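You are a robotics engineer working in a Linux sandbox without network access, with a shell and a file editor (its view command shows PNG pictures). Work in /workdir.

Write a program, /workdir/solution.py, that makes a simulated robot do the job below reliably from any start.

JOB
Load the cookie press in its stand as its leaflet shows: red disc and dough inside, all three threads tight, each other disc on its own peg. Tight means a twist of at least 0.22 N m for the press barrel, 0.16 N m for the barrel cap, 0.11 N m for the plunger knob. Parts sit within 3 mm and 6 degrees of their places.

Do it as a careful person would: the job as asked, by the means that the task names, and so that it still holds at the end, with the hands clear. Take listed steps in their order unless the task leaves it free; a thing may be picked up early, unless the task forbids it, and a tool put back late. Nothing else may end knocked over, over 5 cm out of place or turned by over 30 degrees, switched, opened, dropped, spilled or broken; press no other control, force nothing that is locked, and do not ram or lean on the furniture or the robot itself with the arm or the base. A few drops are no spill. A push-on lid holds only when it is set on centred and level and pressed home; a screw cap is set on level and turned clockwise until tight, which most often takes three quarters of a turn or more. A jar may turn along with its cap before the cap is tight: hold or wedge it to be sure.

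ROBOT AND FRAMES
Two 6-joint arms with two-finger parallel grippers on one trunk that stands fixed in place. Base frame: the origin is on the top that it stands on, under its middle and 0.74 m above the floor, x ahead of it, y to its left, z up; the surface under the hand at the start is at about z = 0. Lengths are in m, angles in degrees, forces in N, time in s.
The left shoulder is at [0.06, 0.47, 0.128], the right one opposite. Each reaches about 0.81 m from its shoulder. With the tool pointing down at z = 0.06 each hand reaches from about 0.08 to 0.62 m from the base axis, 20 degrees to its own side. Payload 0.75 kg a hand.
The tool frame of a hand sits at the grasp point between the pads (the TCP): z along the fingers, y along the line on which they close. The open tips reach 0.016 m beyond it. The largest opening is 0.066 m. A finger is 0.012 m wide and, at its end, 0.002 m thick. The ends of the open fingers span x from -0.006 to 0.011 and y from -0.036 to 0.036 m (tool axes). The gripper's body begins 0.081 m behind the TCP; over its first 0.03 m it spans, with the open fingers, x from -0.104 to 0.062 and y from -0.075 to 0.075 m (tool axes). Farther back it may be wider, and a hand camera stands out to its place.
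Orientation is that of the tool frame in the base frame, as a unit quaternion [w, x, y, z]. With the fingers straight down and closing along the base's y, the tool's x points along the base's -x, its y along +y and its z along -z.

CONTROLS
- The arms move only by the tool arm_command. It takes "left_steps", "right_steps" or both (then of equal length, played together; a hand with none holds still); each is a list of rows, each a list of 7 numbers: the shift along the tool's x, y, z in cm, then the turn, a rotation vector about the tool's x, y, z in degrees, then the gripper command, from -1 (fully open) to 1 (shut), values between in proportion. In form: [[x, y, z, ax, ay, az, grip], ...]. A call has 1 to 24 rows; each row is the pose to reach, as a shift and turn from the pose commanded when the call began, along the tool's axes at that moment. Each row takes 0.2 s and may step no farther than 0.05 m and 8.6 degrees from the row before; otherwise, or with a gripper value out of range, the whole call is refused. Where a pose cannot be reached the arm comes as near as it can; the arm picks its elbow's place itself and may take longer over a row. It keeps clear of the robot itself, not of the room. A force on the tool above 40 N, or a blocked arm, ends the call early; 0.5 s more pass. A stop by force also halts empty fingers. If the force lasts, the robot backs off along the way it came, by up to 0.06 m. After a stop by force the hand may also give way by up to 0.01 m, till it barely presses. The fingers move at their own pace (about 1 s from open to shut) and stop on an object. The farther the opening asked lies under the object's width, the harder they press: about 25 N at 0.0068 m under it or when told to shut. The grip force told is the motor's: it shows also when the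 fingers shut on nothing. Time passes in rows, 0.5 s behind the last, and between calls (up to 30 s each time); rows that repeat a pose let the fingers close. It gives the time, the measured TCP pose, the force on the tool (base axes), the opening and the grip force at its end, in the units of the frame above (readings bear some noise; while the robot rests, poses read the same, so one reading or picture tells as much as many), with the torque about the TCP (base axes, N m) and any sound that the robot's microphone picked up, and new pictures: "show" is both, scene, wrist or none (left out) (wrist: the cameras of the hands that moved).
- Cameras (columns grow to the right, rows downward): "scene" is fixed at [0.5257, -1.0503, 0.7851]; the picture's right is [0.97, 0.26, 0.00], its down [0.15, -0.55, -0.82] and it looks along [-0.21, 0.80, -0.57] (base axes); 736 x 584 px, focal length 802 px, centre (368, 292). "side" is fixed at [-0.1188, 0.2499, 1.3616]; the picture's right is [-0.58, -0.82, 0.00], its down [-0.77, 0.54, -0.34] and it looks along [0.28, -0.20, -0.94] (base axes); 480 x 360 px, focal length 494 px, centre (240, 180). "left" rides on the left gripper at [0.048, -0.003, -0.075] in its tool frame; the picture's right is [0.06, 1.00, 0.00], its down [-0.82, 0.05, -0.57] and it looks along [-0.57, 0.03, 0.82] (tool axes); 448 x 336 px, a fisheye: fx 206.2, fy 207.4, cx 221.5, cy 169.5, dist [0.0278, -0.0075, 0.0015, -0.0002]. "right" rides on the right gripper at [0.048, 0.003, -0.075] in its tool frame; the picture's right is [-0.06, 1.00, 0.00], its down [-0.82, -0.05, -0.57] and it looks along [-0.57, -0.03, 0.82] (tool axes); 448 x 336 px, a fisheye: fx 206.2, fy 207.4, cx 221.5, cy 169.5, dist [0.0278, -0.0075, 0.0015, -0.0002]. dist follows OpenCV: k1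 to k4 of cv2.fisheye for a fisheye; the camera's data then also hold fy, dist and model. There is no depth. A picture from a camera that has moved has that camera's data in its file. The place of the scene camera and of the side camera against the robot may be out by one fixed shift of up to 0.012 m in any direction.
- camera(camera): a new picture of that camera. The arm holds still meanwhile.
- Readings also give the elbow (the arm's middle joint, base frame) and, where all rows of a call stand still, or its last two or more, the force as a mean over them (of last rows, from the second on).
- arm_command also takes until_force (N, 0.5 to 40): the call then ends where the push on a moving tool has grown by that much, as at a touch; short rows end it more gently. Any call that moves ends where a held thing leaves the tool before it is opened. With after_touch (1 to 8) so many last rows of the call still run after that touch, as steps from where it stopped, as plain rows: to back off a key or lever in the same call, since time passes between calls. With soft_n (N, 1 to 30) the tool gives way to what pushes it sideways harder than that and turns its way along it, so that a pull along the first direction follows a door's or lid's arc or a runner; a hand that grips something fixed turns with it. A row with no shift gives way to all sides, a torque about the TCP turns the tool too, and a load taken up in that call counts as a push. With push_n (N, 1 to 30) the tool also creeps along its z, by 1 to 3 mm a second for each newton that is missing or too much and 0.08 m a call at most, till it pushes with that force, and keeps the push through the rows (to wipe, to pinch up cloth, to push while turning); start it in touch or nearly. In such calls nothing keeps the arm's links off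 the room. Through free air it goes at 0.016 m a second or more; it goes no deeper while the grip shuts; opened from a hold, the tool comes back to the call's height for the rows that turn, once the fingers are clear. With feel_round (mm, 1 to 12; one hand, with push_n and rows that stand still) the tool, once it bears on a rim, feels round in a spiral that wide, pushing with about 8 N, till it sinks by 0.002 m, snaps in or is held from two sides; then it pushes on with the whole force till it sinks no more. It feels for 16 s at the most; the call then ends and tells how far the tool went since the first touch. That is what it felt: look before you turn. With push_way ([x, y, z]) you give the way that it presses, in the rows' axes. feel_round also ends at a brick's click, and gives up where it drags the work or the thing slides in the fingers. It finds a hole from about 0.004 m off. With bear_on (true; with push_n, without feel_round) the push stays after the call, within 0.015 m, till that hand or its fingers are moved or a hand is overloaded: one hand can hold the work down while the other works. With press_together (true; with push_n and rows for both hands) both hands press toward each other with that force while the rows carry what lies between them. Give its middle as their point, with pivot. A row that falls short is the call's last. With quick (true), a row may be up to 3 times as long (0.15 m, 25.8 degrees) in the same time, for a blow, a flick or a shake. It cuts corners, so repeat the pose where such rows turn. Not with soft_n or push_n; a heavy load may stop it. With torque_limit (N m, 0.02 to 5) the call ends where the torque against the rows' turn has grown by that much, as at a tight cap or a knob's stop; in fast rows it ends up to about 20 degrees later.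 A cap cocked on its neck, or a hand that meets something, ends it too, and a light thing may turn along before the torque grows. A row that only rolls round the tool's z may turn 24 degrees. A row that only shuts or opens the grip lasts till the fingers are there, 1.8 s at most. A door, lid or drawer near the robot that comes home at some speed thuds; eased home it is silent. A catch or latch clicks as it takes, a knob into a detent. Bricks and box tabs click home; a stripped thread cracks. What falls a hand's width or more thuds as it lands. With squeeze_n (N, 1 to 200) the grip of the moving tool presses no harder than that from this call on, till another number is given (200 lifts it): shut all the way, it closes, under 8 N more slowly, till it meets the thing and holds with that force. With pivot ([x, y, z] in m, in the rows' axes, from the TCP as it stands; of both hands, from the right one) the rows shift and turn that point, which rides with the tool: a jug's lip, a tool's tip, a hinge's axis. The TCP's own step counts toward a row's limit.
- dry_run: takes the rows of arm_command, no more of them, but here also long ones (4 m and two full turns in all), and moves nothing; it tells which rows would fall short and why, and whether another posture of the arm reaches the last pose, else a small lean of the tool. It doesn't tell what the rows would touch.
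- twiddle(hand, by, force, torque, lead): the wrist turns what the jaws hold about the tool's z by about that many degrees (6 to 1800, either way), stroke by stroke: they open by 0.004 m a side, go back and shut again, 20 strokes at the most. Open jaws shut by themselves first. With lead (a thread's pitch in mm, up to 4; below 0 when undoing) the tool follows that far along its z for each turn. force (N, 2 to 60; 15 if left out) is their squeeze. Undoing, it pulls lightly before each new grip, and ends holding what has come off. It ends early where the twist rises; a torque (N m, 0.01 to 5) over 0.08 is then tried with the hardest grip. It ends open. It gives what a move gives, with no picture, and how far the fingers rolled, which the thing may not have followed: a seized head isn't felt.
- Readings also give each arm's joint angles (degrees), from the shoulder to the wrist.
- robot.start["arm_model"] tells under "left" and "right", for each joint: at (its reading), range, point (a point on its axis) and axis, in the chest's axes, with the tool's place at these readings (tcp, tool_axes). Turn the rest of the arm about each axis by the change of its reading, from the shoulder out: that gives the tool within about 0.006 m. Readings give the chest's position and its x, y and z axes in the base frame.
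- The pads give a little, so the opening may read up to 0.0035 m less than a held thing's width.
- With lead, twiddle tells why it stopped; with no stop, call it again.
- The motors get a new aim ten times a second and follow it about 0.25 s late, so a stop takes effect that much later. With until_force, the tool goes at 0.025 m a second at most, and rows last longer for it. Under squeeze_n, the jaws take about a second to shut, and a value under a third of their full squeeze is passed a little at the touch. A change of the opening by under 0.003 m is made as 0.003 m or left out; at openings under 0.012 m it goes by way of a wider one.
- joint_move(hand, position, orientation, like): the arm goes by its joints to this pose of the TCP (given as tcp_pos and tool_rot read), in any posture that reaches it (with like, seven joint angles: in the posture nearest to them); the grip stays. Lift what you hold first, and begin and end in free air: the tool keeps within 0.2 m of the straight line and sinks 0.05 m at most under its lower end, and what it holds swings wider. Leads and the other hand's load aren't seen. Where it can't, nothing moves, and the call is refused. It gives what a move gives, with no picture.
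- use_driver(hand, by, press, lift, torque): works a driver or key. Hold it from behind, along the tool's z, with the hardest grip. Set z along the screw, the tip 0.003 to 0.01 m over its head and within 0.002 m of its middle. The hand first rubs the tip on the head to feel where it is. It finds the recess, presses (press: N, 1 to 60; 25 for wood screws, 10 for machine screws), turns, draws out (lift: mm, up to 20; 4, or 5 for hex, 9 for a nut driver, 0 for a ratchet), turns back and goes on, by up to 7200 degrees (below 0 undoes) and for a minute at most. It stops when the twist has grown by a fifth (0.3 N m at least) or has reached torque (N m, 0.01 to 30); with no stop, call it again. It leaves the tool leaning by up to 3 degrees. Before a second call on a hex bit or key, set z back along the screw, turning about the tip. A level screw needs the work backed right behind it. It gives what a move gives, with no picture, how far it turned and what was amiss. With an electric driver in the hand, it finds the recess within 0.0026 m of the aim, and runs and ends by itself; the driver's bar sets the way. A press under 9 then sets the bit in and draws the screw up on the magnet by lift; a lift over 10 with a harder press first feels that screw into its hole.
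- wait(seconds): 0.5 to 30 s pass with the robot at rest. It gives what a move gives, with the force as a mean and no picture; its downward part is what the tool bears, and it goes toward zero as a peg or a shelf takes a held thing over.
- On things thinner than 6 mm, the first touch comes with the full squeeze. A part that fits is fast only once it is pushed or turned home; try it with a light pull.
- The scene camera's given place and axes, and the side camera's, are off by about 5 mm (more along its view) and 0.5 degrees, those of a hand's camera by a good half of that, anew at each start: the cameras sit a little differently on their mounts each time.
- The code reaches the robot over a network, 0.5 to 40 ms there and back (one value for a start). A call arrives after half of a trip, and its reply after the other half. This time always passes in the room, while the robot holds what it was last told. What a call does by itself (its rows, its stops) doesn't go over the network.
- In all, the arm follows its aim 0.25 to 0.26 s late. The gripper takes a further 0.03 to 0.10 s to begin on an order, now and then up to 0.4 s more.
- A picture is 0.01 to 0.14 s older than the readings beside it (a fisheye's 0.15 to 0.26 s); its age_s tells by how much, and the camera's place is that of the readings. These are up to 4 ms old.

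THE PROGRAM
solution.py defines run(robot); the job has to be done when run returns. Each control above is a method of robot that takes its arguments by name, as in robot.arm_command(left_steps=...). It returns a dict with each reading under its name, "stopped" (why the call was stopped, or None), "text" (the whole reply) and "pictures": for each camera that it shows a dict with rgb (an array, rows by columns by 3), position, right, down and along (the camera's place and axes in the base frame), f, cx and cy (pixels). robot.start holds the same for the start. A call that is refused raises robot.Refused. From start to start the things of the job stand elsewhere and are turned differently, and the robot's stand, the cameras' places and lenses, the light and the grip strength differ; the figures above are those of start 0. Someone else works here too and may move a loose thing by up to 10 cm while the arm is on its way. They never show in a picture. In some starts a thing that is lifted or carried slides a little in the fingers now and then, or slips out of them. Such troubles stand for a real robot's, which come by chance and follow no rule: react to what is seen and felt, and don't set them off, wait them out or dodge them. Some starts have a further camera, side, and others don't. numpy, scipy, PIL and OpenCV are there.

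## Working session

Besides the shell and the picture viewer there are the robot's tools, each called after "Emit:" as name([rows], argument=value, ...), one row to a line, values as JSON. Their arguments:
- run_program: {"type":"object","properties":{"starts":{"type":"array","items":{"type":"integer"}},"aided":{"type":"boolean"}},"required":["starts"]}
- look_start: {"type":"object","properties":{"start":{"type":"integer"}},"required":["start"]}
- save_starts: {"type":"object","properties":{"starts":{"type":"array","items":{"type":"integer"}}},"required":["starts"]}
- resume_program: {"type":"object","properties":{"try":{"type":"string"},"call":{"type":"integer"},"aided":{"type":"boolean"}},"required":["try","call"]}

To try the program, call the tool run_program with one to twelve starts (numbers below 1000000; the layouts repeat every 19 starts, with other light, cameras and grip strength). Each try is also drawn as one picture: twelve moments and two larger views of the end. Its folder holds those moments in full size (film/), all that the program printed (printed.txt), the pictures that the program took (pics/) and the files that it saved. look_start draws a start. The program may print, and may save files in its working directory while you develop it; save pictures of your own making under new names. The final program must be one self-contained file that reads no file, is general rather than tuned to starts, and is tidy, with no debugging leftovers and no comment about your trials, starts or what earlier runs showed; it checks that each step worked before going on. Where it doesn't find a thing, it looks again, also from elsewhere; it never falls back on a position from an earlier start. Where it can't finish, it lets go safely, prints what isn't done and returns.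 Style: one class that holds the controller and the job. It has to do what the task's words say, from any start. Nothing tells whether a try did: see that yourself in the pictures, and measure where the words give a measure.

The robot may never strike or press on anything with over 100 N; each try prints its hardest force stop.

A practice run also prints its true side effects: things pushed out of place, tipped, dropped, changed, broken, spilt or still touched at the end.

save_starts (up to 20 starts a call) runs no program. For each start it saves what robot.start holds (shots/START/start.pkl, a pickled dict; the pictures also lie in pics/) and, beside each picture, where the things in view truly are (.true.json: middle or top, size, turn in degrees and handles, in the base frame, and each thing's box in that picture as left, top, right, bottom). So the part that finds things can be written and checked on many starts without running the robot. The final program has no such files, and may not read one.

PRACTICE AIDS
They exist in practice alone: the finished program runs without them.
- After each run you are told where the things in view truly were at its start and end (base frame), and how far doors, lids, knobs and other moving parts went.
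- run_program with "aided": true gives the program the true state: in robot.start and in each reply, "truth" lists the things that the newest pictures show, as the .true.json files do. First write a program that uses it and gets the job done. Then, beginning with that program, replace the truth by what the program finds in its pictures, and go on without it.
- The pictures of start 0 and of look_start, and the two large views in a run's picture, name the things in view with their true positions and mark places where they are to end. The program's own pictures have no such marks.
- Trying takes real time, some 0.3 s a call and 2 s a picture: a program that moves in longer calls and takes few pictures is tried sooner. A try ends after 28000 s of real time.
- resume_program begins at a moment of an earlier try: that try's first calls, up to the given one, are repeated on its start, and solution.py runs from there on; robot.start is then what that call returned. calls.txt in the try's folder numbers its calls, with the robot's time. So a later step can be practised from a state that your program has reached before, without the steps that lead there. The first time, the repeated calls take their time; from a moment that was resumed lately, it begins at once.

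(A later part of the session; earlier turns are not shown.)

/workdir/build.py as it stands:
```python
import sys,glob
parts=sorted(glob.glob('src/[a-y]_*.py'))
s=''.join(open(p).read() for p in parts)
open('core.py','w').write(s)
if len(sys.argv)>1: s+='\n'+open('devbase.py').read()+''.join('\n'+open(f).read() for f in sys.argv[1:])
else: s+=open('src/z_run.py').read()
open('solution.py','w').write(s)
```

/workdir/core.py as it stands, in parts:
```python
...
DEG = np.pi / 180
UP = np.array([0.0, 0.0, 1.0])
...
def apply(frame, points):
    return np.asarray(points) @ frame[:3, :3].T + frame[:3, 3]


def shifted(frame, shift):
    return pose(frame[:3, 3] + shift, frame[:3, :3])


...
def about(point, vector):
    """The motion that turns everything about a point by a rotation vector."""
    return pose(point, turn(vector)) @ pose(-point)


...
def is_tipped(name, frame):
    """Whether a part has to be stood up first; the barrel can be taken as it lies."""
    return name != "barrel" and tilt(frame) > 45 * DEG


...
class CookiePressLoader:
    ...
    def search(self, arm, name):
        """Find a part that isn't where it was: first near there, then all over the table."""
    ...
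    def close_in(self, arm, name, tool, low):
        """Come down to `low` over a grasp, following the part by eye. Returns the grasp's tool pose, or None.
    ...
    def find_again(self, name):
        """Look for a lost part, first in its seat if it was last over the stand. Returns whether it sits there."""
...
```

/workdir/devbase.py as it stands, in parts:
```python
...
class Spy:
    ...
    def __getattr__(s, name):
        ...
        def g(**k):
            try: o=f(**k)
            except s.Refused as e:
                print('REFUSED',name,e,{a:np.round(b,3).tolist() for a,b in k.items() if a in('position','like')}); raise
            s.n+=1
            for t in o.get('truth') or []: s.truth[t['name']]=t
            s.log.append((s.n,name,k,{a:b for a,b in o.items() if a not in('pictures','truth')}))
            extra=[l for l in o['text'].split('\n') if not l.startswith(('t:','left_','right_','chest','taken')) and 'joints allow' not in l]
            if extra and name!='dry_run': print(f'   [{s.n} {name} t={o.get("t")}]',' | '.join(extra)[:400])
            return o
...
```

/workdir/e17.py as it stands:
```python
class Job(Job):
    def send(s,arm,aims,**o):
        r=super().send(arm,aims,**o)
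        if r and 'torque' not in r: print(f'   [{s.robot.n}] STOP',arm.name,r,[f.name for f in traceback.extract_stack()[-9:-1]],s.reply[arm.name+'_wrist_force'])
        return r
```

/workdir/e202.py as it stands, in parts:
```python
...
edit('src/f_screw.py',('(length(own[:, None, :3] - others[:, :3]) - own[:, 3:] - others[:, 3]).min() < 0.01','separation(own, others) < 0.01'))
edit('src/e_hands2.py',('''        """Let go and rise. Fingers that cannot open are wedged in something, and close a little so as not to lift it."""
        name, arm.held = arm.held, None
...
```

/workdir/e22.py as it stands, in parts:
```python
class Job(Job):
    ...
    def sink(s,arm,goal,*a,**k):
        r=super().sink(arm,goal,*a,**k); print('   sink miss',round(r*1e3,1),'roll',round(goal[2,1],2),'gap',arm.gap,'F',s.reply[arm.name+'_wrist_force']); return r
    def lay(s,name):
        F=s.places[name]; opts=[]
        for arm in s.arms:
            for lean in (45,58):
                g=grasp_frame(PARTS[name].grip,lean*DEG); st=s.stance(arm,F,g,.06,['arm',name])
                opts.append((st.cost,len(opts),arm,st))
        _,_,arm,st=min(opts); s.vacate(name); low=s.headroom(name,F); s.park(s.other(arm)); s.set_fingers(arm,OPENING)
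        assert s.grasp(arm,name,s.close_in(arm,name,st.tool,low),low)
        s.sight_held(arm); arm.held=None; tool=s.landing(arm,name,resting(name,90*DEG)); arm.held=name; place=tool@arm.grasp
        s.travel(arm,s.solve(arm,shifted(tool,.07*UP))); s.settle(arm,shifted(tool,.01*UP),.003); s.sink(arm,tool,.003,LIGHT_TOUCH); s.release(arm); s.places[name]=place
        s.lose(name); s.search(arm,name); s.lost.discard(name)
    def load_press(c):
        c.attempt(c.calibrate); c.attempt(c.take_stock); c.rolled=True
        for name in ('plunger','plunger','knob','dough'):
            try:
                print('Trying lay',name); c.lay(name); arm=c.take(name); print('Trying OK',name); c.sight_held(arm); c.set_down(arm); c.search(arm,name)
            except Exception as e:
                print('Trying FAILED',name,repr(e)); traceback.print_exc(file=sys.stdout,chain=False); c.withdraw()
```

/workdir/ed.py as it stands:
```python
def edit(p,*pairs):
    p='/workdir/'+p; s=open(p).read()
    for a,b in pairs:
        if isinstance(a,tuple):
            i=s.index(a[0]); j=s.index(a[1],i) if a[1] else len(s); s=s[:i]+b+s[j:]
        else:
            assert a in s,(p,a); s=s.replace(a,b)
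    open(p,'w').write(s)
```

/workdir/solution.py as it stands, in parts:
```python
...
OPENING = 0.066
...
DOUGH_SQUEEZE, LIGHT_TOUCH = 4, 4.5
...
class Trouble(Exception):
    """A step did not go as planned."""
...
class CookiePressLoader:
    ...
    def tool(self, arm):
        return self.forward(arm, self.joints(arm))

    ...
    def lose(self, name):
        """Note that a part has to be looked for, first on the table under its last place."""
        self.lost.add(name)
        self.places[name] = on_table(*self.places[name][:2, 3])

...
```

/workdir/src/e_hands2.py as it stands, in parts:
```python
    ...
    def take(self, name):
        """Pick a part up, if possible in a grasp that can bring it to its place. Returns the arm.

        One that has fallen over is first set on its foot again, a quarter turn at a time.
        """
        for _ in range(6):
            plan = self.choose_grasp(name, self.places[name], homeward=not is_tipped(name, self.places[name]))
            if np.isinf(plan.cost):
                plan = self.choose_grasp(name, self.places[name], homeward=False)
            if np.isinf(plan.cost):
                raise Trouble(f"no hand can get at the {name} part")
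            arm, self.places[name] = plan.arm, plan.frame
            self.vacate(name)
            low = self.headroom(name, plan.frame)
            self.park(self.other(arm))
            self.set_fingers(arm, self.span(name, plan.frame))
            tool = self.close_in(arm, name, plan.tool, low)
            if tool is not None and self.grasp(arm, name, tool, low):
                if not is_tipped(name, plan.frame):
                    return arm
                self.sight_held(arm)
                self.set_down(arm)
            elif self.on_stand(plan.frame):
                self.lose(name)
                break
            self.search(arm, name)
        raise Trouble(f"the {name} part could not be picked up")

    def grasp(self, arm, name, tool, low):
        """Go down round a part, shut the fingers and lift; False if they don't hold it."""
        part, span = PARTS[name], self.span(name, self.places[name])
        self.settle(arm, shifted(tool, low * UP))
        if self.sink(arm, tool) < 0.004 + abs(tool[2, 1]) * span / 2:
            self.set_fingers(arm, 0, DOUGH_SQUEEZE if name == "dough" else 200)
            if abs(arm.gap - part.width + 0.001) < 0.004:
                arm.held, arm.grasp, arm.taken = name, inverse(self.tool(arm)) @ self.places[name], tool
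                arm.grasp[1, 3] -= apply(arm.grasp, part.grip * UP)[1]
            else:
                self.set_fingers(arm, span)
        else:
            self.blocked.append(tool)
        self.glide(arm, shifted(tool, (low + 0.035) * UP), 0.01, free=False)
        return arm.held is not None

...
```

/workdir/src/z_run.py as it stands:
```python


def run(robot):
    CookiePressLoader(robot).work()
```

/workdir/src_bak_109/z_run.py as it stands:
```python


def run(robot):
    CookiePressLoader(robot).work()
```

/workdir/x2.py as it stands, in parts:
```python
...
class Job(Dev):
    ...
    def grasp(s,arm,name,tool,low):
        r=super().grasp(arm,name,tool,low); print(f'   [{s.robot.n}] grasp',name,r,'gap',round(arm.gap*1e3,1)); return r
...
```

View /workdir/v/a.png

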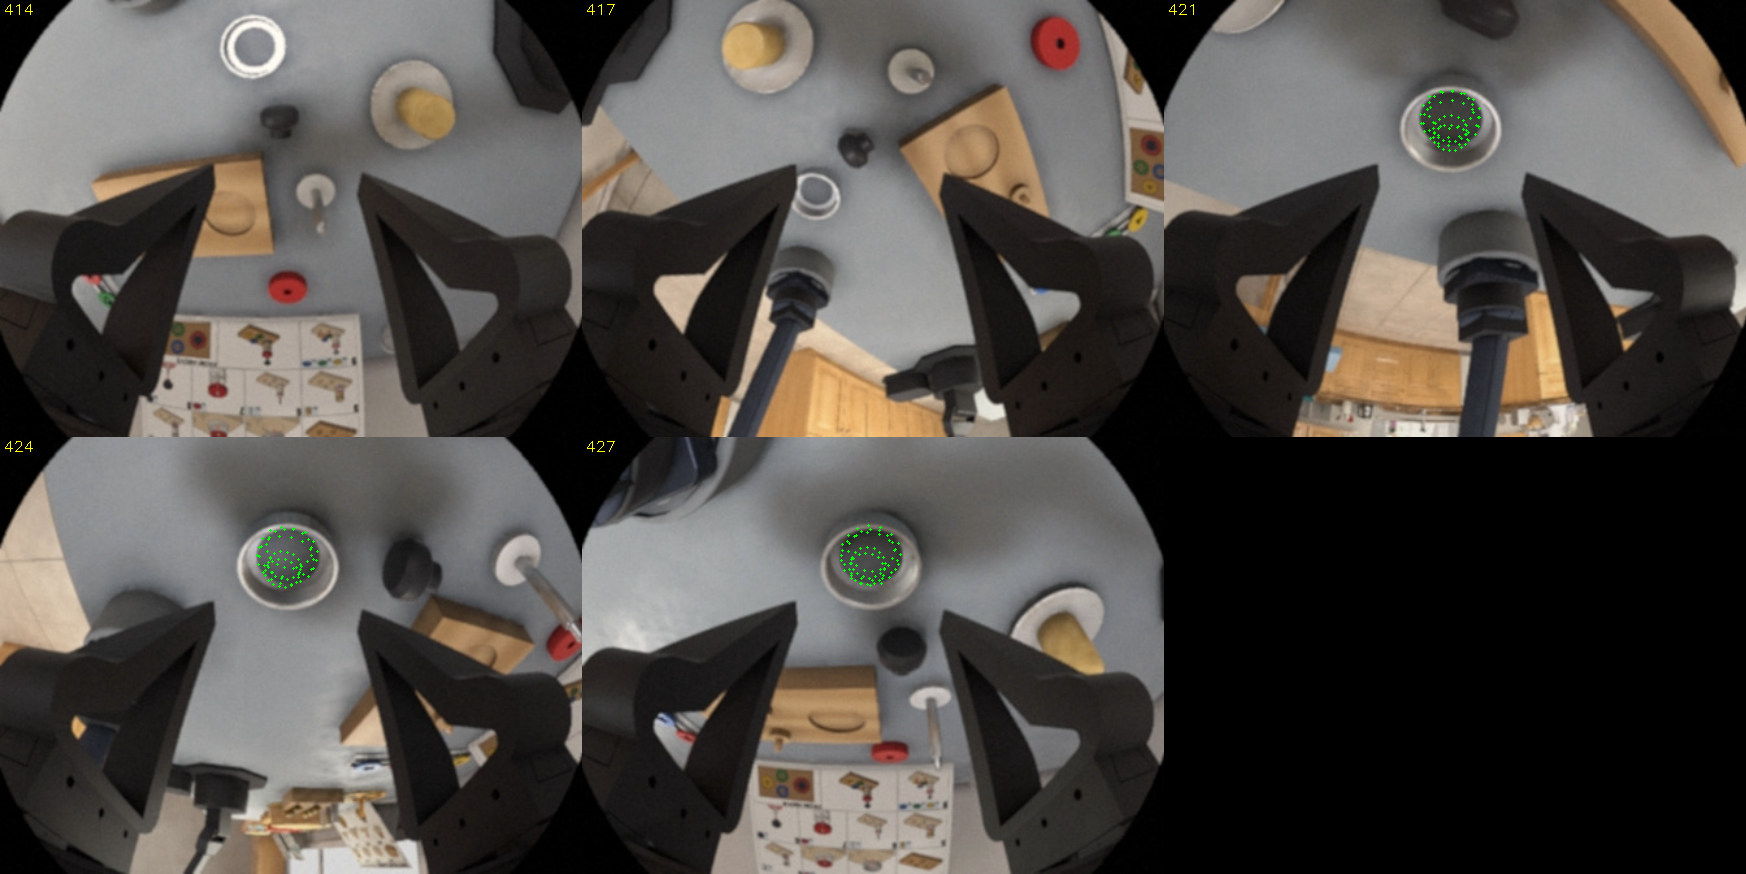

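```bash
cd /workdir && python3 - <<'E'
from ed import edit
edit('src/e_hands2.py',
('if self.sink(arm, tool) < 0.004 + abs(tool[2, 1]) * span / 2:','if self.sink(arm, tool, push=LIGHT_TOUCH if span < OPENING else np.inf) < 0.004 + abs(tool[2, 1]) * span / 2:'),
('''        """Go down round a part, shut the fingers and lift; False if they don't hold it."""
''','''        """Go down round a part, shut the fingers and lift; False if they don't hold it.

        A hand that leans sideways rests on its lower fingertip till the fingers are shut.
        """
'''),
('''            if np.isinf(plan.cost):
                raise Trouble(f"no hand can''','''            if np.isinf(plan.cost):
                self.lose(name)
                raise Trouble(f"no hand can'''))
edit('e22.py',("('plunger','plunger','knob','dough')","('plunger',)*3"))
edit('devbase.py',("'chest','taken')","'chest','taken','stops so far')"))
E
python3 build.py; awk 'length>130' solution.py; export OMP_NUM_THREADS=1; (python3 t108.py "range(10)" "[0]" > o1.txt & python3 t108.py "range(10,19)" "[0]" > o2.txt; wait); cat o1.txt o2.txt | cut -c1-170; python3 build.py x2.py e16.py e17.py e22.py
```

```text
0 0 well [ 0.27 -0.09] 9s
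      CLOSE barrel screw>turn_tight>travel ARM 16.5
      CLOSE barrel screw>turn_tight>settle ARM 13.8
      CLOSE barrel screw>turn_tight>lift ARM 8.9
      CLOSE barrel screw>turn_tight ARM 16.3
      CLOSE barrel screw>lift ARM 16.7
      CLOSE dough put>insert>release_dough>reaching_in>settle ARM 13.6
      CLOSE cap screw>turn_tight>travel any 8.1
      CLOSE cap screw>turn_tight>lift ARM 14.4
      CLOSE knob screw>turn_tight>lift ARM 12.9
1 0 well [ 0.36 -0.05] 9s
      CLOSE barrel screw>turn_tight>settle ARM 18.0
      CLOSE barrel screw>turn_tight>lift ARM 13.6
      CLOSE barrel screw>turn_tight ARM 19.9
      CLOSE dough put>insert>release_dough>reaching_in>settle ARM 15.6
      CLOSE cap screw>turn_tight>travel any 8.1
      CLOSE cap screw>turn_tight>settle ARM 16.8
      CLOSE cap screw>turn_tight>lift ARM 13.1
      CLOSE knob screw>turn_tight>travel ARM 19.9
      CLOSE knob screw>turn_tight>settle ARM 14.8
      CLOSE knob screw>turn_tight>lift ARM 11.5
      CLOSE knob screw>turn_tight ARM 18.3
      CLOSE knob screw>lift ARM 18.8
2 0 well [0.31 0.06] 9s
      CLOSE barrel screw>turn_tight>travel ARM 18.1
      CLOSE barrel screw>turn_tight>settle ARM 15.7
      CLOSE barrel screw>turn_tight>lift ARM 10.8
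      CLOSE barrel screw>turn_tight ARM 17.9
      CLOSE barrel screw>lift ARM 17.8
      CLOSE dough put>insert>release_dough>reaching_in>settle ARM 15.0
      CLOSE dough put>insert>release_dough>release>release>lift ARM 8.4
      CLOSE dough put>insert>release_dough>reaching_in>glide ARM 18.1
      CLOSE cap screw>turn_tight>travel any 8.1
      CLOSE cap screw>turn_tight>lift ARM 14.4
      CLOSE cap screw>turn_tight>settle ARM 19.7
      CLOSE knob screw>turn_tight>travel ARM 19.9
      CLOSE knob screw>turn_tight>settle ARM 14.2
      CLOSE knob screw>turn_tight>lift ARM 10.0
      CLOSE knob screw>turn_tight ARM 18.0
      CLOSE knob screw>lift ARM 18.0
3 0 well [0.32 0.03] 10s
      CLOSE barrel screw>turn_tight>lift ARM 14.3
      CLOSE barrel screw>turn_tight ARM 13.7
      CLOSE dough put>insert>release_dough>reaching_in>settle ARM 14.9
      CLOSE cap screw>reaching_in>travel any 6.7
      CLOSE cap screw>turn_tight>travel any 8.1
      CLOSE cap screw>turn_tight>settle ARM 16.4
      CLOSE cap screw>turn_tight>lift ARM 11.5
      CLOSE knob screw>withdraw>park>travel any 6.5
      CLOSE knob screw>turn_tight>lift ARM 10.8
4 0 well [0.31 0.1 ] 9s
      CLOSE barrel screw>turn_tight>travel ARM 17.9
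      CLOSE barrel screw>turn_tight>settle ARM 17.5
      CLOSE barrel screw>turn_tight ARM 17.8
      CLOSE barrel screw>turn_tight>lift ARM 17.5
      CLOSE barrel screw>lift ARM 16.4
      CLOSE barrel screw>reaching_in>glide ARM 18.1
      CLOSE dough put>insert>release_dough>reaching_in>settle ARM 13.8
      CLOSE dough put>insert>release_dough>release>release>lift ARM 5.8
      CLOSE dough put>insert>release_dough>reaching_in>glide ARM 15.8
      CLOSE cap screw>turn_tight>travel any 8.1
      CLOSE cap screw>turn_tight>lift ARM 14.1
      CLOSE cap screw>turn_tight>settle ARM 19.4
      CLOSE knob screw>turn_tight>travel ARM 19.6
      CLOSE knob screw>turn_tight>settle ARM 13.8
      CLOSE knob screw>turn_tight>lift ARM 9.5
      CLOSE knob screw>turn_tight ARM 17.5
      CLOSE knob screw>lift ARM 17.7
5 0 well [0.3  0.01] 8s
      CLOSE barrel screw>turn_tight>travel ARM 19.9
      CLOSE barrel screw>turn_tight>settle ARM 17.8
      CLOSE barrel screw>turn_tight>lift ARM 13.4
      CLOSE barrel screw>turn_tight ARM 19.7
      CLOSE barrel screw>lift ARM 19.7
      CLOSE dough put>insert>release_dough>reaching_in>settle ARM 14.7
      CLOSE dough put>insert>release_dough>release>release>lift ARM 10.3
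      CLOSE dough put>insert>release_dough>reaching_in>glide ARM 19.0
      CLOSE cap screw>turn_tight>travel any 8.1
      CLOSE cap screw>turn_tight>settle ARM 17.5
      CLOSE cap screw>turn_tight>lift ARM 12.6
      CLOSE knob screw>turn_tight>travel ARM 19.4
      CLOSE knob screw>turn_tight>settle ARM 13.2
      CLOSE knob screw>turn_tight ARM 16.7
      CLOSE knob screw>turn_tight>lift ARM 9.8
      CLOSE knob screw>lift ARM 17.1
      CLOSE green put>insert>travel any 7.6
      CLOSE green put>is_seated>view_stand>overlook>travel any 4.5
6 0 well [ 0.27 -0.07] 8s 
     put cap: the left hand cannot bring the cap part to its place @put>insert>aim_at_home x1
      CLOSE barrel screw>turn_tight>lift ARM 12.9
      CLOSE barrel screw>turn_tight ARM 19.5
      CLOSE barrel screw>turn_tight>settle ARM 20.0
      CLOSE dough put>insert>release_dough>reaching_in>settle ARM 14.0
      CLOSE dough put>insert>release_dough>release>release>lift ARM 13.5
      CLOSE cap screw>turn_tight>travel any 8.1
      CLOSE cap screw>turn_tight>settle ARM 19.2
      CLOSE cap screw>turn_tight>lift ARM 12.3
      CLOSE knob screw>turn_tight>settle ARM 16.6
      CLOSE knob screw>turn_tight>lift ARM 6.4
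      CLOSE knob screw>turn_tight ARM 17.4
      CLOSE green put>is_seated>view_stand>overlook>travel any 8.9
7 0 well [0.44 0.03] 8s
      CLOSE barrel screw>turn_tight>travel ARM 18.4
      CLOSE barrel screw>turn_tight>settle ARM 16.1
      CLOSE barrel screw>turn_tight>lift ARM 11.3
      CLOSE barrel screw>turn_tight ARM 18.1
      CLOSE barrel screw>lift ARM 17.8
      CLOSE dough put>insert>release_dough>reaching_in>settle ARM 15.0
      CLOSE cap screw>turn_tight>travel any 7.7
      CLOSE cap screw>turn_tight>settle ARM 19.2
      CLOSE cap screw>turn_tight>lift ARM 15.8
      CLOSE knob screw>turn_tight>travel ARM 19.9
      CLOSE knob screw>turn_tight>settle ARM 18.4
      CLOSE knob screw>turn_tight ARM 17.2
      CLOSE knob screw>turn_tight>lift ARM 13.8
      CLOSE knob screw>lift ARM 18.7
8 0 well [ 0.45 -0.12] 7s
      CLOSE barrel screw>turn_tight>lift ARM 12.7
      CLOSE barrel screw>turn_tight>settle ARM 19.8
      CLOSE barrel screw>turn_tight ARM 19.5
      CLOSE dough put>insert>release_dough>reaching_in>settle ARM 15.0
      CLOSE dough put>insert>release_dough>release>release>lift ARM 18.0
      CLOSE dough put>insert>release_dough>reaching_in>glide ARM 18.0
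      CLOSE cap screw>turn_tight>travel any 8.1
      CLOSE cap screw>turn_tight>settle ARM 16.9
      CLOSE cap screw>turn_tight>lift ARM 13.1
      CLOSE knob screw>turn_tight>lift ARM 16.5
9 0 well [ 0.3 -0. ] 8s
      CLOSE barrel screw>turn_tight>settle ARM 19.2
      CLOSE barrel screw>turn_tight>lift ARM 13.7
      CLOSE barrel screw>turn_tight ARM 19.9
      CLOSE dough put>insert>release_dough>reaching_in>settle ARM 14.0
      CLOSE dough put>insert>release_dough>release>release>lift ARM 8.9
      CLOSE dough put>insert>release_dough>reaching_in>glide ARM 16.5
      CLOSE cap screw>turn_tight>travel any 8.1
      CLOSE cap screw>turn_tight>settle ARM 17.7
      CLOSE cap screw>turn_tight>lift ARM 13.0
      CLOSE knob screw>withdraw>park>travel any 8.9
      CLOSE knob screw>turn_tight>lift ARM 9.7
      CLOSE knob screw>turn_tight ARM 17.5
  the right arm has no clear way held None from reaching_in
    [ 77. -27. 136.  -0.  26.   0.] [ 0.14 -0.14  0.18] ['28(room7,sph14)', '22(room7,sph27)', '16(room7,sph23)', '7(room7,sph19)', '2(room7,sph19)', '30(room7,sph19)']
    [  44.   38.   90.   69.   96. -131.] [ 0.22 -0.05  0.1 ] ['11(room18,sph12)', '32(room18,sph12)', '33(room7,sph19)', '18(room7,sph19)', '11(room7,sph19)', '-14(room7
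    other [-78.  31.  58.  -0.  91.  -3.] [ 0.16 -0.02  0.16]
  the right arm has no clear way held None from reaching_in
    [ 77. -27. 136.  -0.  26.  -0.] [ 0.14 -0.14  0.18] ['28(room7,sph14)', '22(room7,sph27)', '16(room7,sph23)', '8(room7,sph19)', '2(room7,sph19)', '30(room7,sph19)']
    [  44.   35.   89.   70.   97. -128.] [ 0.22 -0.05  0.13] ['35(room18,sph12)', '34(room7,sph19)', '19(room7,sph19)', '12(room7,sph19)', '6(room7,sph21)', '-13(room7,s
    other [-78.  31.  58.  -0.  91.  -3.] [ 0.16 -0.02  0.16]
10 0 well [ 0.16 -0.02] 14s
      CLOSE barrel screw>turn_tight>settle ARM 18.5
      CLOSE barrel screw>turn_tight>lift ARM 13.4
      CLOSE dough put>insert>release_dough>reaching_in>settle ARM 11.5
      CLOSE dough put>insert>release_dough>release>release>lift ARM 5.4
      CLOSE cap screw>turn_tight>travel any 8.1
      CLOSE cap screw>turn_tight>lift ARM 13.6
      CLOSE knob screw>turn_tight>lift ARM 13.1
11 0 well [0.29 0.05] 11s
      CLOSE barrel screw>turn_tight>travel ARM 18.9
      CLOSE barrel screw>turn_tight>settle ARM 16.6
      CLOSE barrel screw>turn_tight>lift ARM 11.9
      CLOSE barrel screw>turn_tight ARM 18.7
      CLOSE barrel screw>lift ARM 18.6
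      CLOSE dough put>insert>release_dough>reaching_in>settle ARM 13.9
      CLOSE dough put>insert>release_dough>release>release>lift ARM 6.8
      CLOSE dough put>insert>release_dough>reaching_in>glide ARM 16.7
      CLOSE cap screw>turn_tight>travel any 8.1
      CLOSE cap screw>turn_tight>lift ARM 14.6
      CLOSE knob screw>turn_tight>settle ARM 16.4
      CLOSE knob screw>turn_tight>lift ARM 6.7
      CLOSE knob screw>turn_tight ARM 17.7
      CLOSE blue put>is_seated>view_stand>overlook>travel any 6.9
12 0 well [ 0.31 -0.09] 9s
      CLOSE barrel screw>turn_tight>lift ARM 10.4
      CLOSE barrel screw>turn_tight ARM 17.4
      CLOSE dough put>insert>release_dough>reaching_in>settle ARM 13.9
      CLOSE dough put>insert>release_dough>release>release>lift ARM 16.8
      CLOSE dough put>insert>release_dough>reaching_in>glide ARM 18.6
      CLOSE cap screw>turn_tight>travel any 8.1
      CLOSE cap screw>turn_tight>lift ARM 13.4
      CLOSE knob screw>turn_tight>settle ARM 16.6
      CLOSE knob screw>turn_tight>lift ARM 7.3
      CLOSE knob screw>turn_tight ARM 17.3
      CLOSE blue put>is_seated>view_stand>overlook>travel any 8.7
13 0 well [ 0.17 -0.07] 9s
      CLOSE barrel screw>turn_tight>travel ARM 16.7
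      CLOSE barrel screw>turn_tight>settle ARM 14.1
      CLOSE barrel screw>turn_tight>lift ARM 9.0
      CLOSE barrel screw>turn_tight ARM 16.5
      CLOSE barrel screw>lift ARM 16.1
      CLOSE barrel screw>reaching_in>glide ARM 19.8
      CLOSE dough put>insert>release_dough>reaching_in>settle ARM 15.6
      CLOSE cap screw>turn_tight>travel any 8.1
      CLOSE cap screw>turn_tight>lift ARM 14.3
      CLOSE knob screw>turn_tight>lift ARM 11.4
14 0 well [ 0.16 -0.01] 8s
      CLOSE barrel screw>turn_tight>settle ARM 19.1
      CLOSE barrel screw>turn_tight>lift ARM 13.8
      CLOSE barrel screw>turn_tight ARM 20.0
      CLOSE dough put>insert>release_dough>reaching_in>settle ARM 15.5
      CLOSE dough put>insert>release_dough>release>release>lift ARM 17.7
      CLOSE cap screw>turn_tight>travel any 8.1
      CLOSE cap screw>turn_tight>lift ARM 14.0
      CLOSE knob screw>turn_tight>lift ARM 13.8
15 0 well [ 0.2 -0. ] 9s
      CLOSE barrel screw>reaching_in>travel any 8.4
      CLOSE barrel screw>turn_tight>travel ARM 19.3
      CLOSE barrel screw>turn_tight>settle ARM 17.1
      CLOSE barrel screw>turn_tight>lift ARM 12.3
      CLOSE barrel screw>turn_tight ARM 19.1
      CLOSE barrel screw>lift ARM 19.2
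      CLOSE dough screw>withdraw>park>travel any 8.1
      CLOSE dough put>insert>release_dough>reaching_in>settle ARM 15.5
      CLOSE dough put>insert>release_dough>release>release>lift ARM 9.8
      CLOSE cap screw>turn_tight>travel any 8.1
      CLOSE cap screw>turn_tight>lift ARM 15.1
      CLOSE knob screw>turn_tight>lift ARM 17.1
  the right arm has no clear way held None from reaching_in
    [ 77. -40. 127.  -0.  63.   0.] [ 0.12 -0.22  0.24] ['59(room7,sph14)', '74(room7,sph21)', '69(room7,sph19)', '69(room7,sph19)', '74(room7,sph19)', '99(room7,sph19)']
    [ 77. -16. 167.   0. -41.   0.] [ 0.13 -0.17  0.1 ] ['15(room16,sph19)', '15(room16,sph19)', '15(room7,sph18)', '8(room7,sph18)', '7(room7,sph18)', '16(room7,sph21)']
    other [-83.  27.  70.   5.  55. -10.] [ 0.14 -0.1   0.15]
  the right arm has no clear way held None from reaching_in
    [ 77. -40. 127.   0.  63.  -0.] [ 0.12 -0.22  0.24] ['58(room7,sph14)', '74(room7,sph21)', '69(room7,sph19)', '69(room7,sph19)', '74(room7,sph19)', '99(room7,sph19)']
    [109.   9. 166.  47. -81.  -4.] [ 0.11 -0.17  0.1 ] ['23(room16,sph19)', '20(room16,sph19)', '19(room16,sph19)', '24(room17,sph19)', '18(room7,sph19)', '19(room7,sph1
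    other [-83.  27.  70.   5.  55. -10.] [ 0.14 -0.1   0.15]
16 0 well [ 0.14 -0.11] 9s
      CLOSE barrel screw>turn_tight>travel ARM 20.0
      CLOSE barrel screw>turn_tight>settle ARM 17.8
      CLOSE barrel screw>turn_tight>lift ARM 13.2
      CLOSE barrel screw>turn_tight ARM 19.8
      CLOSE barrel screw>lift ARM 19.9
      CLOSE dough put>insert>release_dough>reaching_in>settle ARM 14.9
      CLOSE cap screw>turn_tight>travel any 8.1
      CLOSE cap screw>turn_tight>lift ARM 14.8
      CLOSE knob screw>turn_tight>lift ARM 14.6
17 0 well [0.31 0.05] 7s
      CLOSE barrel screw>turn_tight>travel ARM 18.4
      CLOSE barrel screw>turn_tight>settle ARM 16.0
      CLOSE barrel screw>turn_tight>lift ARM 11.2
      CLOSE barrel screw>turn_tight ARM 18.2
      CLOSE barrel screw>lift ARM 18.1
      CLOSE dough put>insert>release_dough>reaching_in>settle ARM 14.9
      CLOSE dough put>insert>release_dough>release>release>lift ARM 7.3
      CLOSE dough put>insert>release_dough>reaching_in>glide ARM 17.4
      CLOSE cap screw>turn_tight>travel any 8.1
      CLOSE cap screw>turn_tight>lift ARM 13.9
      CLOSE cap screw>turn_tight>settle ARM 19.8
      CLOSE knob screw>turn_tight>travel ARM 19.5
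      CLOSE knob screw>turn_tight>settle ARM 13.8
      CLOSE knob screw>turn_tight>lift ARM 9.7
      CLOSE knob screw>turn_tight ARM 17.8
      CLOSE knob screw>lift ARM 17.9
18 0 well [0.26 0.09] 8s
      CLOSE barrel screw>turn_tight>lift ARM 12.3
      CLOSE barrel screw>turn_tight ARM 18.9
      CLOSE dough put>insert>release_dough>reaching_in>settle ARM 15.2
      CLOSE dough put>insert>release_dough>release>release>lift ARM 8.0
      CLOSE dough put>insert>release_dough>reaching_in>glide ARM 17.4
      CLOSE cap screw>turn_tight>travel any 8.1
      CLOSE cap screw>turn_tight>lift ARM 14.1
      CLOSE knob screw>turn_tight>travel ARM 19.5
      CLOSE knob screw>turn_tight>settle ARM 13.6
      CLOSE knob screw>turn_tight>lift ARM 9.8
      CLOSE knob screw>turn_tight ARM 17.6
      CLOSE knob screw>lift ARM 17.8
```

Emit:
run_program(starts=[182,184,179], aided=true)

```text
start 182: the program ran to its end; ended at 167 s after 146 calls; force stops 0; side effects: none; picture: runs/112_start182/film.png
truly, at the start (base frame, m): press stand middle [0.291, -0.025, 0.028], turned -90.0 degrees; nose ring middle [0.11, 0.094, 0.01], turned 129.0 degrees; blue disc middle [0.331, -0.27, 0.016], turned -86.0 degrees; red disc middle [0.405, -0.265, 0.016], turned -86.0 degrees; green disc middle [0.479, -0.259, 0.016], turned -86.0 degrees; yellow disc middle [0.553, -0.254, 0.016], turned -86.0 degrees; chilled dough log middle [0.177, 0.259, 0.034], turned -91.0 degrees; press plunger middle [0.417, 0.217, 0.045], turned -175.0 degrees; press barrel middle [0.58, 0.308, 0.026], turned -4.0 degrees; barrel cap middle [0.446, 0.101, 0.009], turned -70.0 degrees; plunger knob middle [0.443, -0.114, 0.016], turned 74.0 degrees; ribbed drainer middle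 [0.442, -0.262, 0.007], turned -86.0 degrees; white saucer middle [0.177, 0.259, 0.007], turned -91.0 degrees; press leaflet middle [0.626, 0.012, 0.133], turned -92.0 degrees; sugar bee middle [0.305, -0.53, 0.038], turned 0.0 degrees; cake pillar middle [0.357, -0.53, 0.05], turned -90.0 degrees
truly, at the end (base frame, m): press stand middle [0.291, -0.025, 0.028], turned -90.0 degrees; nose ring middle [0.11, 0.094, 0.01], turned 129.0 degrees; blue disc middle [0.331, -0.27, 0.016], turned -86.0 degrees; red disc middle [0.405, -0.265, 0.016], turned -86.0 degrees; green disc middle [0.479, -0.259, 0.016], turned -86.0 degrees; yellow disc middle [0.553, -0.254, 0.016], turned -86.0 degrees; chilled dough log middle [0.177, 0.259, 0.034], turned -91.0 degrees; press plunger middle [0.487, 0.17, 0.045], turned -173.0 degrees; press barrel middle [0.58, 0.308, 0.026], turned -4.0 degrees; barrel cap middle [0.446, 0.101, 0.009], turned -70.0 degrees; plunger knob middle [0.443, -0.114, 0.016], turned 74.0 degrees; sugar bee middle [0.305, -0.53, 0.038], turned 0.0 degrees; sugar bee middle [0.253, -0.53, 0.038], turned 0.0 degrees; cake pillar middle [0.357, -0.53, 0.05], turned -90.0 degrees; sugar bee middle [0.305, -0.585, 0.038], turned 0.0 degrees; sugar bee middle [0.253, -0.585, 0.038], turned 0.0 degrees
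Trying lay plunger
Trying FAILED plunger TypeError("'NoneType' object is not subscriptable")
Traceback (most recent call last):
Trying lay plunger
Trying FAILED plunger TypeError("'NoneType' object is not subscriptable")
Traceback (most recent call last):
Trying lay plunger
Trying FAILED plunger TypeError("'NoneType' object is not subscriptable")
Traceback (most recent call last):
Not done: put the ring part, put the red part, put the barrel part, screw the barrel part, put the dough part, put the plunger part, put the cap part,
  TRUTH 
real 165 calls 146 t 167.0

start 184: the program ran to its end; ended at 176 s after 150 calls; force stops 0; side effects: none; picture: runs/112_start184/film.png
truly, at the start (base frame, m): press stand middle [0.241, -0.046, 0.028], turned 9.0 degrees; nose ring middle [0.406, 0.095, 0.01], turned -21.0 degrees; blue disc middle [0.234, -0.275, 0.016], turned -67.0 degrees; red disc middle [0.302, -0.247, 0.016], turned -67.0 degrees; green disc middle [0.371, -0.219, 0.016], turned -67.0 degrees; yellow disc middle [0.439, -0.19, 0.016], turned -67.0 degrees; chilled dough log middle [0.289, 0.189, 0.034], turned -88.0 degrees; press plunger middle [0.448, -0.029, 0.045], turned -17.0 degrees; press barrel middle [0.459, 0.343, 0.026], turned 53.0 degrees; barrel cap middle [0.261, 0.293, 0.009], turned 171.0 degrees; plunger knob middle [0.269, 0.085, 0.016], turned 110.0 degrees; white saucer middle [0.289, 0.189, 0.007], turned -88.0 degrees; ribbed drainer middle [0.336, -0.233, 0.007], turned -67.0 degrees; press leaflet middle [0.626, 0.059, 0.133], turned -91.0 degrees; sugar bee middle [0.305, -0.53, 0.038], turned 0.0 degrees; cake pillar middle [0.357, -0.53, 0.05], turned -90.0 degrees
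truly, at the end (base frame, m): press stand middle [0.241, -0.046, 0.028], turned 9.0 degrees; nose ring middle [0.406, 0.095, 0.01], turned -21.0 degrees; blue disc middle [0.234, -0.275, 0.016], turned -67.0 degrees; red disc middle [0.302, -0.247, 0.016], turned -67.0 degrees; green disc middle [0.371, -0.219, 0.016], turned -67.0 degrees; yellow disc middle [0.439, -0.19, 0.016], turned -67.0 degrees; chilled dough log middle [0.289, 0.189, 0.034], turned -88.0 degrees; press plunger middle [0.401, -0.104, 0.045], turned -17.0 degrees; press barrel middle [0.459, 0.343, 0.026], turned 53.0 degrees; barrel cap middle [0.261, 0.293, 0.009], turned 171.0 degrees; plunger knob middle [0.269, 0.085, 0.016], turned 110.0 degrees; sugar bee middle [0.305, -0.53, 0.038], turned 0.0 degrees; sugar bee middle [0.253, -0.53, 0.038], turned 0.0 degrees; cake pillar middle [0.357, -0.53, 0.05], turned -90.0 degrees; sugar bee middle [0.305, -0.585, 0.038], turned 0.0 degrees; sugar bee middle [0.253, -0.585, 0.038], turned 0.0 degrees
Trying lay plunger
Trying FAILED plunger TypeError("'NoneType' object is not subscriptable")
Traceback (most recent call last):
Trying lay plunger
Trying FAILED plunger TypeError("'NoneType' object is not subscriptable")
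Traceback (most recent call last):
Trying lay plunger
Trying FAILED plunger TypeError("'NoneType' object is not subscriptable")
Traceback (most recent call last):
Not done: put the ring part, put the red part, put the barrel part, screw the barrel part, put the dough part, put the plunger part, put the cap part,
  TRUTH 
real 167 calls 150 t 175.9

start 179: the program ran to its end; ended at 167 s after 147 calls; force stops 0; side effects: none; picture: runs/112_start179/film.png
truly, at the start (base frame, m): press stand middle [0.392, -0.106, 0.028], turned 175.0 degrees; nose ring middle [0.457, 0.223, 0.01], turned -145.0 degrees; blue disc middle [0.205, -0.253, 0.016], turned -87.0 degrees; red disc middle [0.279, -0.249, 0.016], turned -87.0 degrees; green disc middle [0.353, -0.245, 0.016], turned -87.0 degrees; yellow disc middle [0.427, -0.24, 0.016], turned -87.0 degrees; chilled dough log middle [0.282, 0.306, 0.034], turned -88.0 degrees; press plunger middle [0.341, 0.054, 0.045], turned -178.0 degrees; press barrel middle [0.207, 0.002, 0.026], turned 57.0 degrees; barrel cap middle [0.355, 0.133, 0.009], turned -100.0 degrees; plunger knob middle [0.132, 0.119, 0.016], turned -107.0 degrees; ribbed drainer middle [0.316, -0.247, 0.007], turned -87.0 degrees; white saucer middle [0.282, 0.306, 0.007], turned -88.0 degrees; press leaflet middle [0.634, 0.02, 0.133], turned -90.0 degrees; cake pillar middle [0.357, -0.53, 0.05], turned -90.0 degrees; sugar bee middle [0.305, -0.53, 0.038], turned 0.0 degrees
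truly, at the end (base frame, m): press stand middle [0.392, -0.106, 0.028], turned 175.0 degrees; nose ring middle [0.457, 0.223, 0.01], turned -145.0 degrees; blue disc middle [0.205, -0.253, 0.016], turned -87.0 degrees; red disc middle [0.279, -0.249, 0.016], turned -87.0 degrees; green disc middle [0.353, -0.245, 0.016], turned -87.0 degrees; yellow disc middle [0.427, -0.24, 0.016], turned -87.0 degrees; chilled dough log middle [0.282, 0.306, 0.034], turned -88.0 degrees; press plunger middle [0.423, 0.027, 0.045], turned -175.0 degrees; press barrel middle [0.207, 0.002, 0.026], turned 57.0 degrees; barrel cap middle [0.355, 0.133, 0.009], turned -100.0 degrees; plunger knob middle [0.132, 0.119, 0.016], turned -107.0 degrees; sugar bee middle [0.305, -0.53, 0.038], turned 0.0 degrees; sugar bee middle [0.253, -0.53, 0.038], turned 0.0 degrees; cake pillar middle [0.357, -0.53, 0.05], turned -90.0 degrees; sugar bee middle [0.305, -0.585, 0.038], turned 0.0 degrees; sugar bee middle [0.253, -0.585, 0.038], turned 0.0 degrees
Trying lay plunger
Trying FAILED plunger TypeError("'NoneType' object is not subscriptable")
Traceback (most recent call last):
Trying lay plunger
Trying FAILED plunger TypeError("'NoneType' object is not subscriptable")
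Traceback (most recent call last):
Trying lay plunger
Trying FAILED plunger TypeError("'NoneType' object is not subscriptable")
Traceback (most recent call last):
Not done: put the ring part, put the red part, put the barrel part, screw the barrel part, put the dough part, put the plunger part, put the cap part,
  TRUTH 
real 154 calls 147 t 166.8
```

```bash
cd /workdir && python3 build.py; for s in 182 184 179; do echo "#### $s"; sed -n '/Trying lay/,$p' runs/112_start$s/log.txt | grep -A2 "roll -\?0.2\|STOP\|thud\|FAILED" | grep -v "^  File\|^--\|Traceback" | cut -c1-150; done
```

```text
#### 182
Trying FAILED plunger TypeError("'NoneType' object is not subscriptable")
Trying FAILED plunger TypeError("'NoneType' object is not subscriptable")
Trying FAILED plunger TypeError("'NoneType' object is not subscriptable")
#### 184
Trying FAILED plunger TypeError("'NoneType' object is not subscriptable")
Trying FAILED plunger TypeError("'NoneType' object is not subscriptable")
Trying FAILED plunger TypeError("'NoneType' object is not subscriptable")
#### 179
Trying FAILED plunger TypeError("'NoneType' object is not subscriptable")
Trying FAILED plunger TypeError("'NoneType' object is not subscriptable")
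Trying FAILED plunger TypeError("'NoneType' object is not subscriptable")
```

```bash
cd /workdir && python3 - <<'E'
from ed import edit
edit('e22.py',("        assert s.grasp(arm,name,s.close_in(arm,name,st.tool,low),low)\n","""        t=s.close_in(arm,name,st.tool,low)
        if t is None or not s.grasp(arm,name,t,low): s.search(arm,name); return s.lay(name)
"""),("        F=s.places[name]; opts=[]\n","""        if name in s.lost: s.find_again(name)
        F=s.places[name]; opts=[]
        if is_tipped(name,F): return
"""),("g,.06,","g,.075,"),("arm.held=name; place=tool@arm.grasp\n","""arm.held=name
        if tool is None: tool=about(apply(arm.taken,arm.grasp[:3,3])+.015*UP,arm.taken[:3,1]*45*DEG*np.sign(np.cross(arm.taken[:3,2],-UP)@arm.taken[:3,1]))@shifted(arm.taken,.018*UP)
        place=tool@arm.grasp
"""))
E
python3 build.py x2.py e16.py e17.py e22.py
```

```text
(no output)
```

Emit:
run_program(starts=[182,184,179], aided=true)

```text
start 182: the program ran to its end; ended at 561 s after 443 calls; force stops 0; side effects: none; picture: runs/113_start182/film.png
truly, at the start (base frame, m): press stand middle [0.291, -0.025, 0.028], turned -90.0 degrees; nose ring middle [0.11, 0.094, 0.01], turned 129.0 degrees; blue disc middle [0.331, -0.27, 0.016], turned -86.0 degrees; red disc middle [0.405, -0.265, 0.016], turned -86.0 degrees; green disc middle [0.479, -0.259, 0.016], turned -86.0 degrees; yellow disc middle [0.553, -0.254, 0.016], turned -86.0 degrees; chilled dough log middle [0.177, 0.259, 0.034], turned -91.0 degrees; press plunger middle [0.417, 0.217, 0.045], turned -175.0 degrees; press barrel middle [0.58, 0.308, 0.026], turned -4.0 degrees; barrel cap middle [0.446, 0.101, 0.009], turned -70.0 degrees; plunger knob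 middle [0.443, -0.114, 0.016], turned 74.0 degrees; ribbed drainer middle [0.442, -0.262, 0.007], turned -86.0 degrees; white saucer middle [0.177, 0.259, 0.007], turned -91.0 degrees; press leaflet middle [0.626, 0.012, 0.133], turned -92.0 degrees; sugar bee middle [0.305, -0.53, 0.038], turned 0.0 degrees; cake pillar middle [0.357, -0.53, 0.05], turned -90.0 degrees
truly, at the end (base frame, m): press stand middle [0.291, -0.025, 0.028], turned -90.0 degrees; nose ring middle [0.11, 0.094, 0.01], turned 129.0 degrees; blue disc middle [0.331, -0.27, 0.016], turned -86.0 degrees; red disc middle [0.405, -0.265, 0.016], turned -86.0 degrees; green disc middle [0.479, -0.259, 0.016], turned -86.0 degrees; yellow disc middle [0.553, -0.254, 0.016], turned -86.0 degrees; chilled dough log middle [0.177, 0.259, 0.034], turned -91.0 degrees; press plunger middle [0.28, 0.146, 0.045], turned 99.0 degrees; press barrel middle [0.58, 0.308, 0.026], turned -4.0 degrees; barrel cap middle [0.446, 0.101, 0.009], turned -70.0 degrees; plunger knob middle [0.443, -0.114, 0.016], turned 74.0 degrees; sugar bee middle [0.253, -0.53, 0.038], turned 0.0 degrees; sugar bee middle [0.305, -0.53, 0.038], turned 0.0 degrees; cake pillar middle [0.357, -0.53, 0.05], turned -90.0 degrees; sugar bee middle [0.253, -0.585, 0.038], turned 0.0 degrees; sugar bee middle [0.305, -0.585, 0.038], turned 0.0 degrees
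Trying lay plunger
Trying FAILED plunger Trouble('the plunger part slipped from the fingers')
Traceback (most recent call last):
Trying lay plunger
Trying OK plunger
Trying lay plunger
Trying OK plunger
Not done: put the ring part, put the red part, put the barrel part, screw the barrel part, put the dough part, put the plunger part, put the cap part,
  TRUTH 
real 419 calls 436 t 560.9

start 184: the program ran to its end; ended at 1030 s after 768 calls; force stops 4, the hardest at 60 N; side effects: none; picture: runs/113_start184/film.png
truly, at the start (base frame, m): press stand middle [0.241, -0.046, 0.028], turned 9.0 degrees; nose ring middle [0.406, 0.095, 0.01], turned -21.0 degrees; blue disc middle [0.234, -0.275, 0.016], turned -67.0 degrees; red disc middle [0.302, -0.247, 0.016], turned -67.0 degrees; green disc middle [0.371, -0.219, 0.016], turned -67.0 degrees; yellow disc middle [0.439, -0.19, 0.016], turned -67.0 degrees; chilled dough log middle [0.289, 0.189, 0.034], turned -88.0 degrees; press plunger middle [0.448, -0.029, 0.045], turned -17.0 degrees; press barrel middle [0.459, 0.343, 0.026], turned 53.0 degrees; barrel cap middle [0.261, 0.293, 0.009], turned 171.0 degrees; plunger knob middle [0.269, 0.085, 0.016], turned 110.0 degrees; white saucer middle [0.289, 0.189, 0.007], turned -88.0 degrees; ribbed drainer middle [0.336, -0.233, 0.007], turned -67.0 degrees; press leaflet middle [0.626, 0.059, 0.133], turned -91.0 degrees; sugar bee middle [0.305, -0.53, 0.038], turned 0.0 degrees; cake pillar middle [0.357, -0.53, 0.05], turned -90.0 degrees
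truly, at the end (base frame, m): press stand middle [0.241, -0.046, 0.028], turned 9.0 degrees; nose ring middle [0.406, 0.095, 0.01], turned -21.0 degrees; blue disc middle [0.234, -0.275, 0.016], turned -67.0 degrees; red disc middle [0.302, -0.247, 0.016], turned -67.0 degrees; green disc middle [0.371, -0.219, 0.016], turned -67.0 degrees; yellow disc middle [0.439, -0.19, 0.016], turned -67.0 degrees; chilled dough log middle [0.289, 0.189, 0.034], turned -88.0 degrees; press plunger middle [0.162, 0.058, 0.045], turned -78.0 degrees; press barrel middle [0.459, 0.343, 0.026], turned 53.0 degrees; barrel cap middle [0.261, 0.293, 0.009], turned 171.0 degrees; plunger knob middle [0.269, 0.085, 0.016], turned 110.0 degrees; sugar bee middle [0.305, -0.53, 0.038], turned 0.0 degrees; sugar bee middle [0.253, -0.53, 0.038], turned 0.0 degrees; cake pillar middle [0.357, -0.53, 0.05], turned -90.0 degrees; sugar bee middle [0.305, -0.585, 0.038], turned 0.0 degrees; sugar bee middle [0.253, -0.585, 0.038], turned 0.0 degrees
Trying lay plunger
Trying OK plunger
Trying lay plunger
Trying OK plunger
Trying lay plunger
Trying OK plunger
Not done: put the ring part, put the red part, put the barrel part, screw the barrel part, put the dough part, put the plunger part, put the cap part,
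  TRUTH 
real 770 calls 765 t 1030.4

start 179: the program ran to its end; ended at 657 s after 517 calls; force stops 0; side effects: none; picture: runs/113_start179/film.png
truly, at the start (base frame, m): press stand middle [0.392, -0.106, 0.028], turned 175.0 degrees; nose ring middle [0.457, 0.223, 0.01], turned -145.0 degrees; blue disc middle [0.205, -0.253, 0.016], turned -87.0 degrees; red disc middle [0.279, -0.249, 0.016], turned -87.0 degrees; green disc middle [0.353, -0.245, 0.016], turned -87.0 degrees; yellow disc middle [0.427, -0.24, 0.016], turned -87.0 degrees; chilled dough log middle [0.282, 0.306, 0.034], turned -88.0 degrees; press plunger middle [0.341, 0.054, 0.045], turned -178.0 degrees; press barrel middle [0.207, 0.002, 0.026], turned 57.0 degrees; barrel cap middle [0.355, 0.133, 0.009], turned -100.0 degrees; plunger knob middle [0.132, 0.119, 0.016], turned -107.0 degrees; ribbed drainer middle [0.316, -0.247, 0.007], turned -87.0 degrees; white saucer middle [0.282, 0.306, 0.007], turned -88.0 degrees; press leaflet middle [0.634, 0.02, 0.133], turned -90.0 degrees; cake pillar middle [0.357, -0.53, 0.05], turned -90.0 degrees; sugar bee middle [0.305, -0.53, 0.038], turned 0.0 degrees
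truly, at the end (base frame, m): press stand middle [0.392, -0.106, 0.028], turned 175.0 degrees; nose ring middle [0.457, 0.223, 0.01], turned -145.0 degrees; blue disc middle [0.205, -0.253, 0.016], turned -87.0 degrees; red disc middle [0.279, -0.249, 0.016], turned -87.0 degrees; green disc middle [0.353, -0.245, 0.016], turned -87.0 degrees; yellow disc middle [0.427, -0.24, 0.016], turned -87.0 degrees; chilled dough log middle [0.282, 0.306, 0.034], turned -88.0 degrees; press plunger middle [0.192, -0.123, 0.045], turned 103.0 degrees; press barrel middle [0.207, 0.002, 0.026], turned 57.0 degrees; barrel cap middle [0.355, 0.133, 0.009], turned -100.0 degrees; plunger knob middle [0.132, 0.119, 0.016], turned -107.0 degrees; sugar bee middle [0.305, -0.53, 0.038], turned 0.0 degrees; sugar bee middle [0.253, -0.53, 0.038], turned 0.0 degrees; cake pillar middle [0.357, -0.53, 0.05], turned -90.0 degrees; sugar bee middle [0.305, -0.585, 0.038], turned 0.0 degrees; sugar bee middle [0.253, -0.585, 0.038], turned 0.0 degrees
Trying lay plunger
Trying OK plunger
Trying lay plunger
Trying OK plunger
Trying lay plunger
Trying OK plunger
Not done: put the ring part, put the red part, put the barrel part, screw the barrel part, put the dough part, put the plunger part, put the cap part,
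  TRUTH 
real 488 calls 506 t 656.5
```

```bash
cd /workdir && python3 build.py; for s in 182 184 179; do echo "#### $s"; sed -n '/Trying lay/,$p' runs/113_start$s/log.txt | grep -A1 "roll -\?0.2\|STOP\|thud\|FAILED" | grep -v "^  File\|^--\|Traceback" | cut -c1-130; done
```

```text
#### 182
   sink miss 3.9 roll -0.24 gap 0.0281 F [-1.2, 3.4, 10.7]
   [175 arm_command t=207.6] stopped in row 10 (left hand): the held thing left the tool; the commanded pose is now the measured o
Trying FAILED plunger Trouble('the plunger part slipped from the fingers')
   sink miss 5.5 roll 0.25 gap 0.0291 F [-7.9, 6.2, 18.4]
   [250] grasp plunger True gap 11.0
   sink miss 6.2 roll 0.25 gap 0.0283 F [-7.2, 5.2, 17.1]
   [368] grasp plunger True gap 11.0
#### 184
   sink miss 4.4 roll 0.25 gap 0.0288 F [-1.4, -10.7, 15.2]
   [200] grasp plunger True gap 11.0
   [243] STOP right stopped in row 12 (right hand): the force on the tool passed its limit at 49 N (the readings are from after th
   sink miss 18.4 roll 0.24 gap 0.0269 F [0.4, 1.3, 4.7]
   [244] grasp plunger False gap 27.7
   sink miss 5.9 roll 0.24 gap 0.0256 F [-3.7, -5.1, 21.0]
   [273] grasp plunger True gap 11.2
   sink miss 4.9 roll 0.26 gap 0.0283 F [-0.8, -6.9, 11.3]
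   [396] grasp plunger True gap 10.8
   sink miss 5.5 roll 0.25 gap 0.026 F [-2.8, -2.8, 16.7]
   [433] grasp plunger True gap 11.0
   sink miss 4.8 roll 0.26 gap 0.0284 F [-1.3, -6.1, 10.2]
   [557] grasp plunger True gap 11.2
   sink miss 10.1 roll 0.26 gap 0.0252 F [-4.4, -6.4, 27.7]
   [594] grasp plunger False gap 28.2
   sink miss 6.1 roll -0.25 gap 0.0292 F [-6.4, -10.6, 22.3]
   [624 arm_command t=842.5] stopped in row 1 (right hand): the force on the tool passed its limit at 60 N (the readings are from 
   [624] STOP right stopped in row 1 (right hand): the force on the tool passed its limit at 60 N (the readings are from after the
   [626] grasp plunger False gap 28.1
   sink miss 6.4 roll -0.24 gap 0.0293 F [-7.2, -13.5, 28.9]
   [661 arm_command t=889.6] stopped in row 1 (right hand): the force on the tool passed its limit at 59 N (the readings are from 
   [661] STOP right stopped in row 1 (right hand): the force on the tool passed its limit at 59 N (the readings are from after the
   [663] grasp plunger False gap 26.9
   [691] STOP right stopped in row 12 (right hand): the force on the tool passed its limit at 43 N (the readings are from after th
   sink miss 5.9 roll -0.24 gap 0.0274 F [-1.7, -2.4, 5.0]
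   [693] grasp plunger True gap 11.2
#### 179
   sink miss 4.5 roll -0.25 gap 0.0285 F [-3.4, -3.3, 12.1]
   [175] grasp plunger True gap 11.0
   sink miss 3.8 roll -0.24 gap 0.0285 F [-2.5, -2.2, 7.9]
   [308] grasp plunger True gap 11.0
   sink miss 3.6 roll 0.26 gap 0.0267 F [-2.6, -3.0, 14.2]
   [435] grasp plunger True gap 11.0
```

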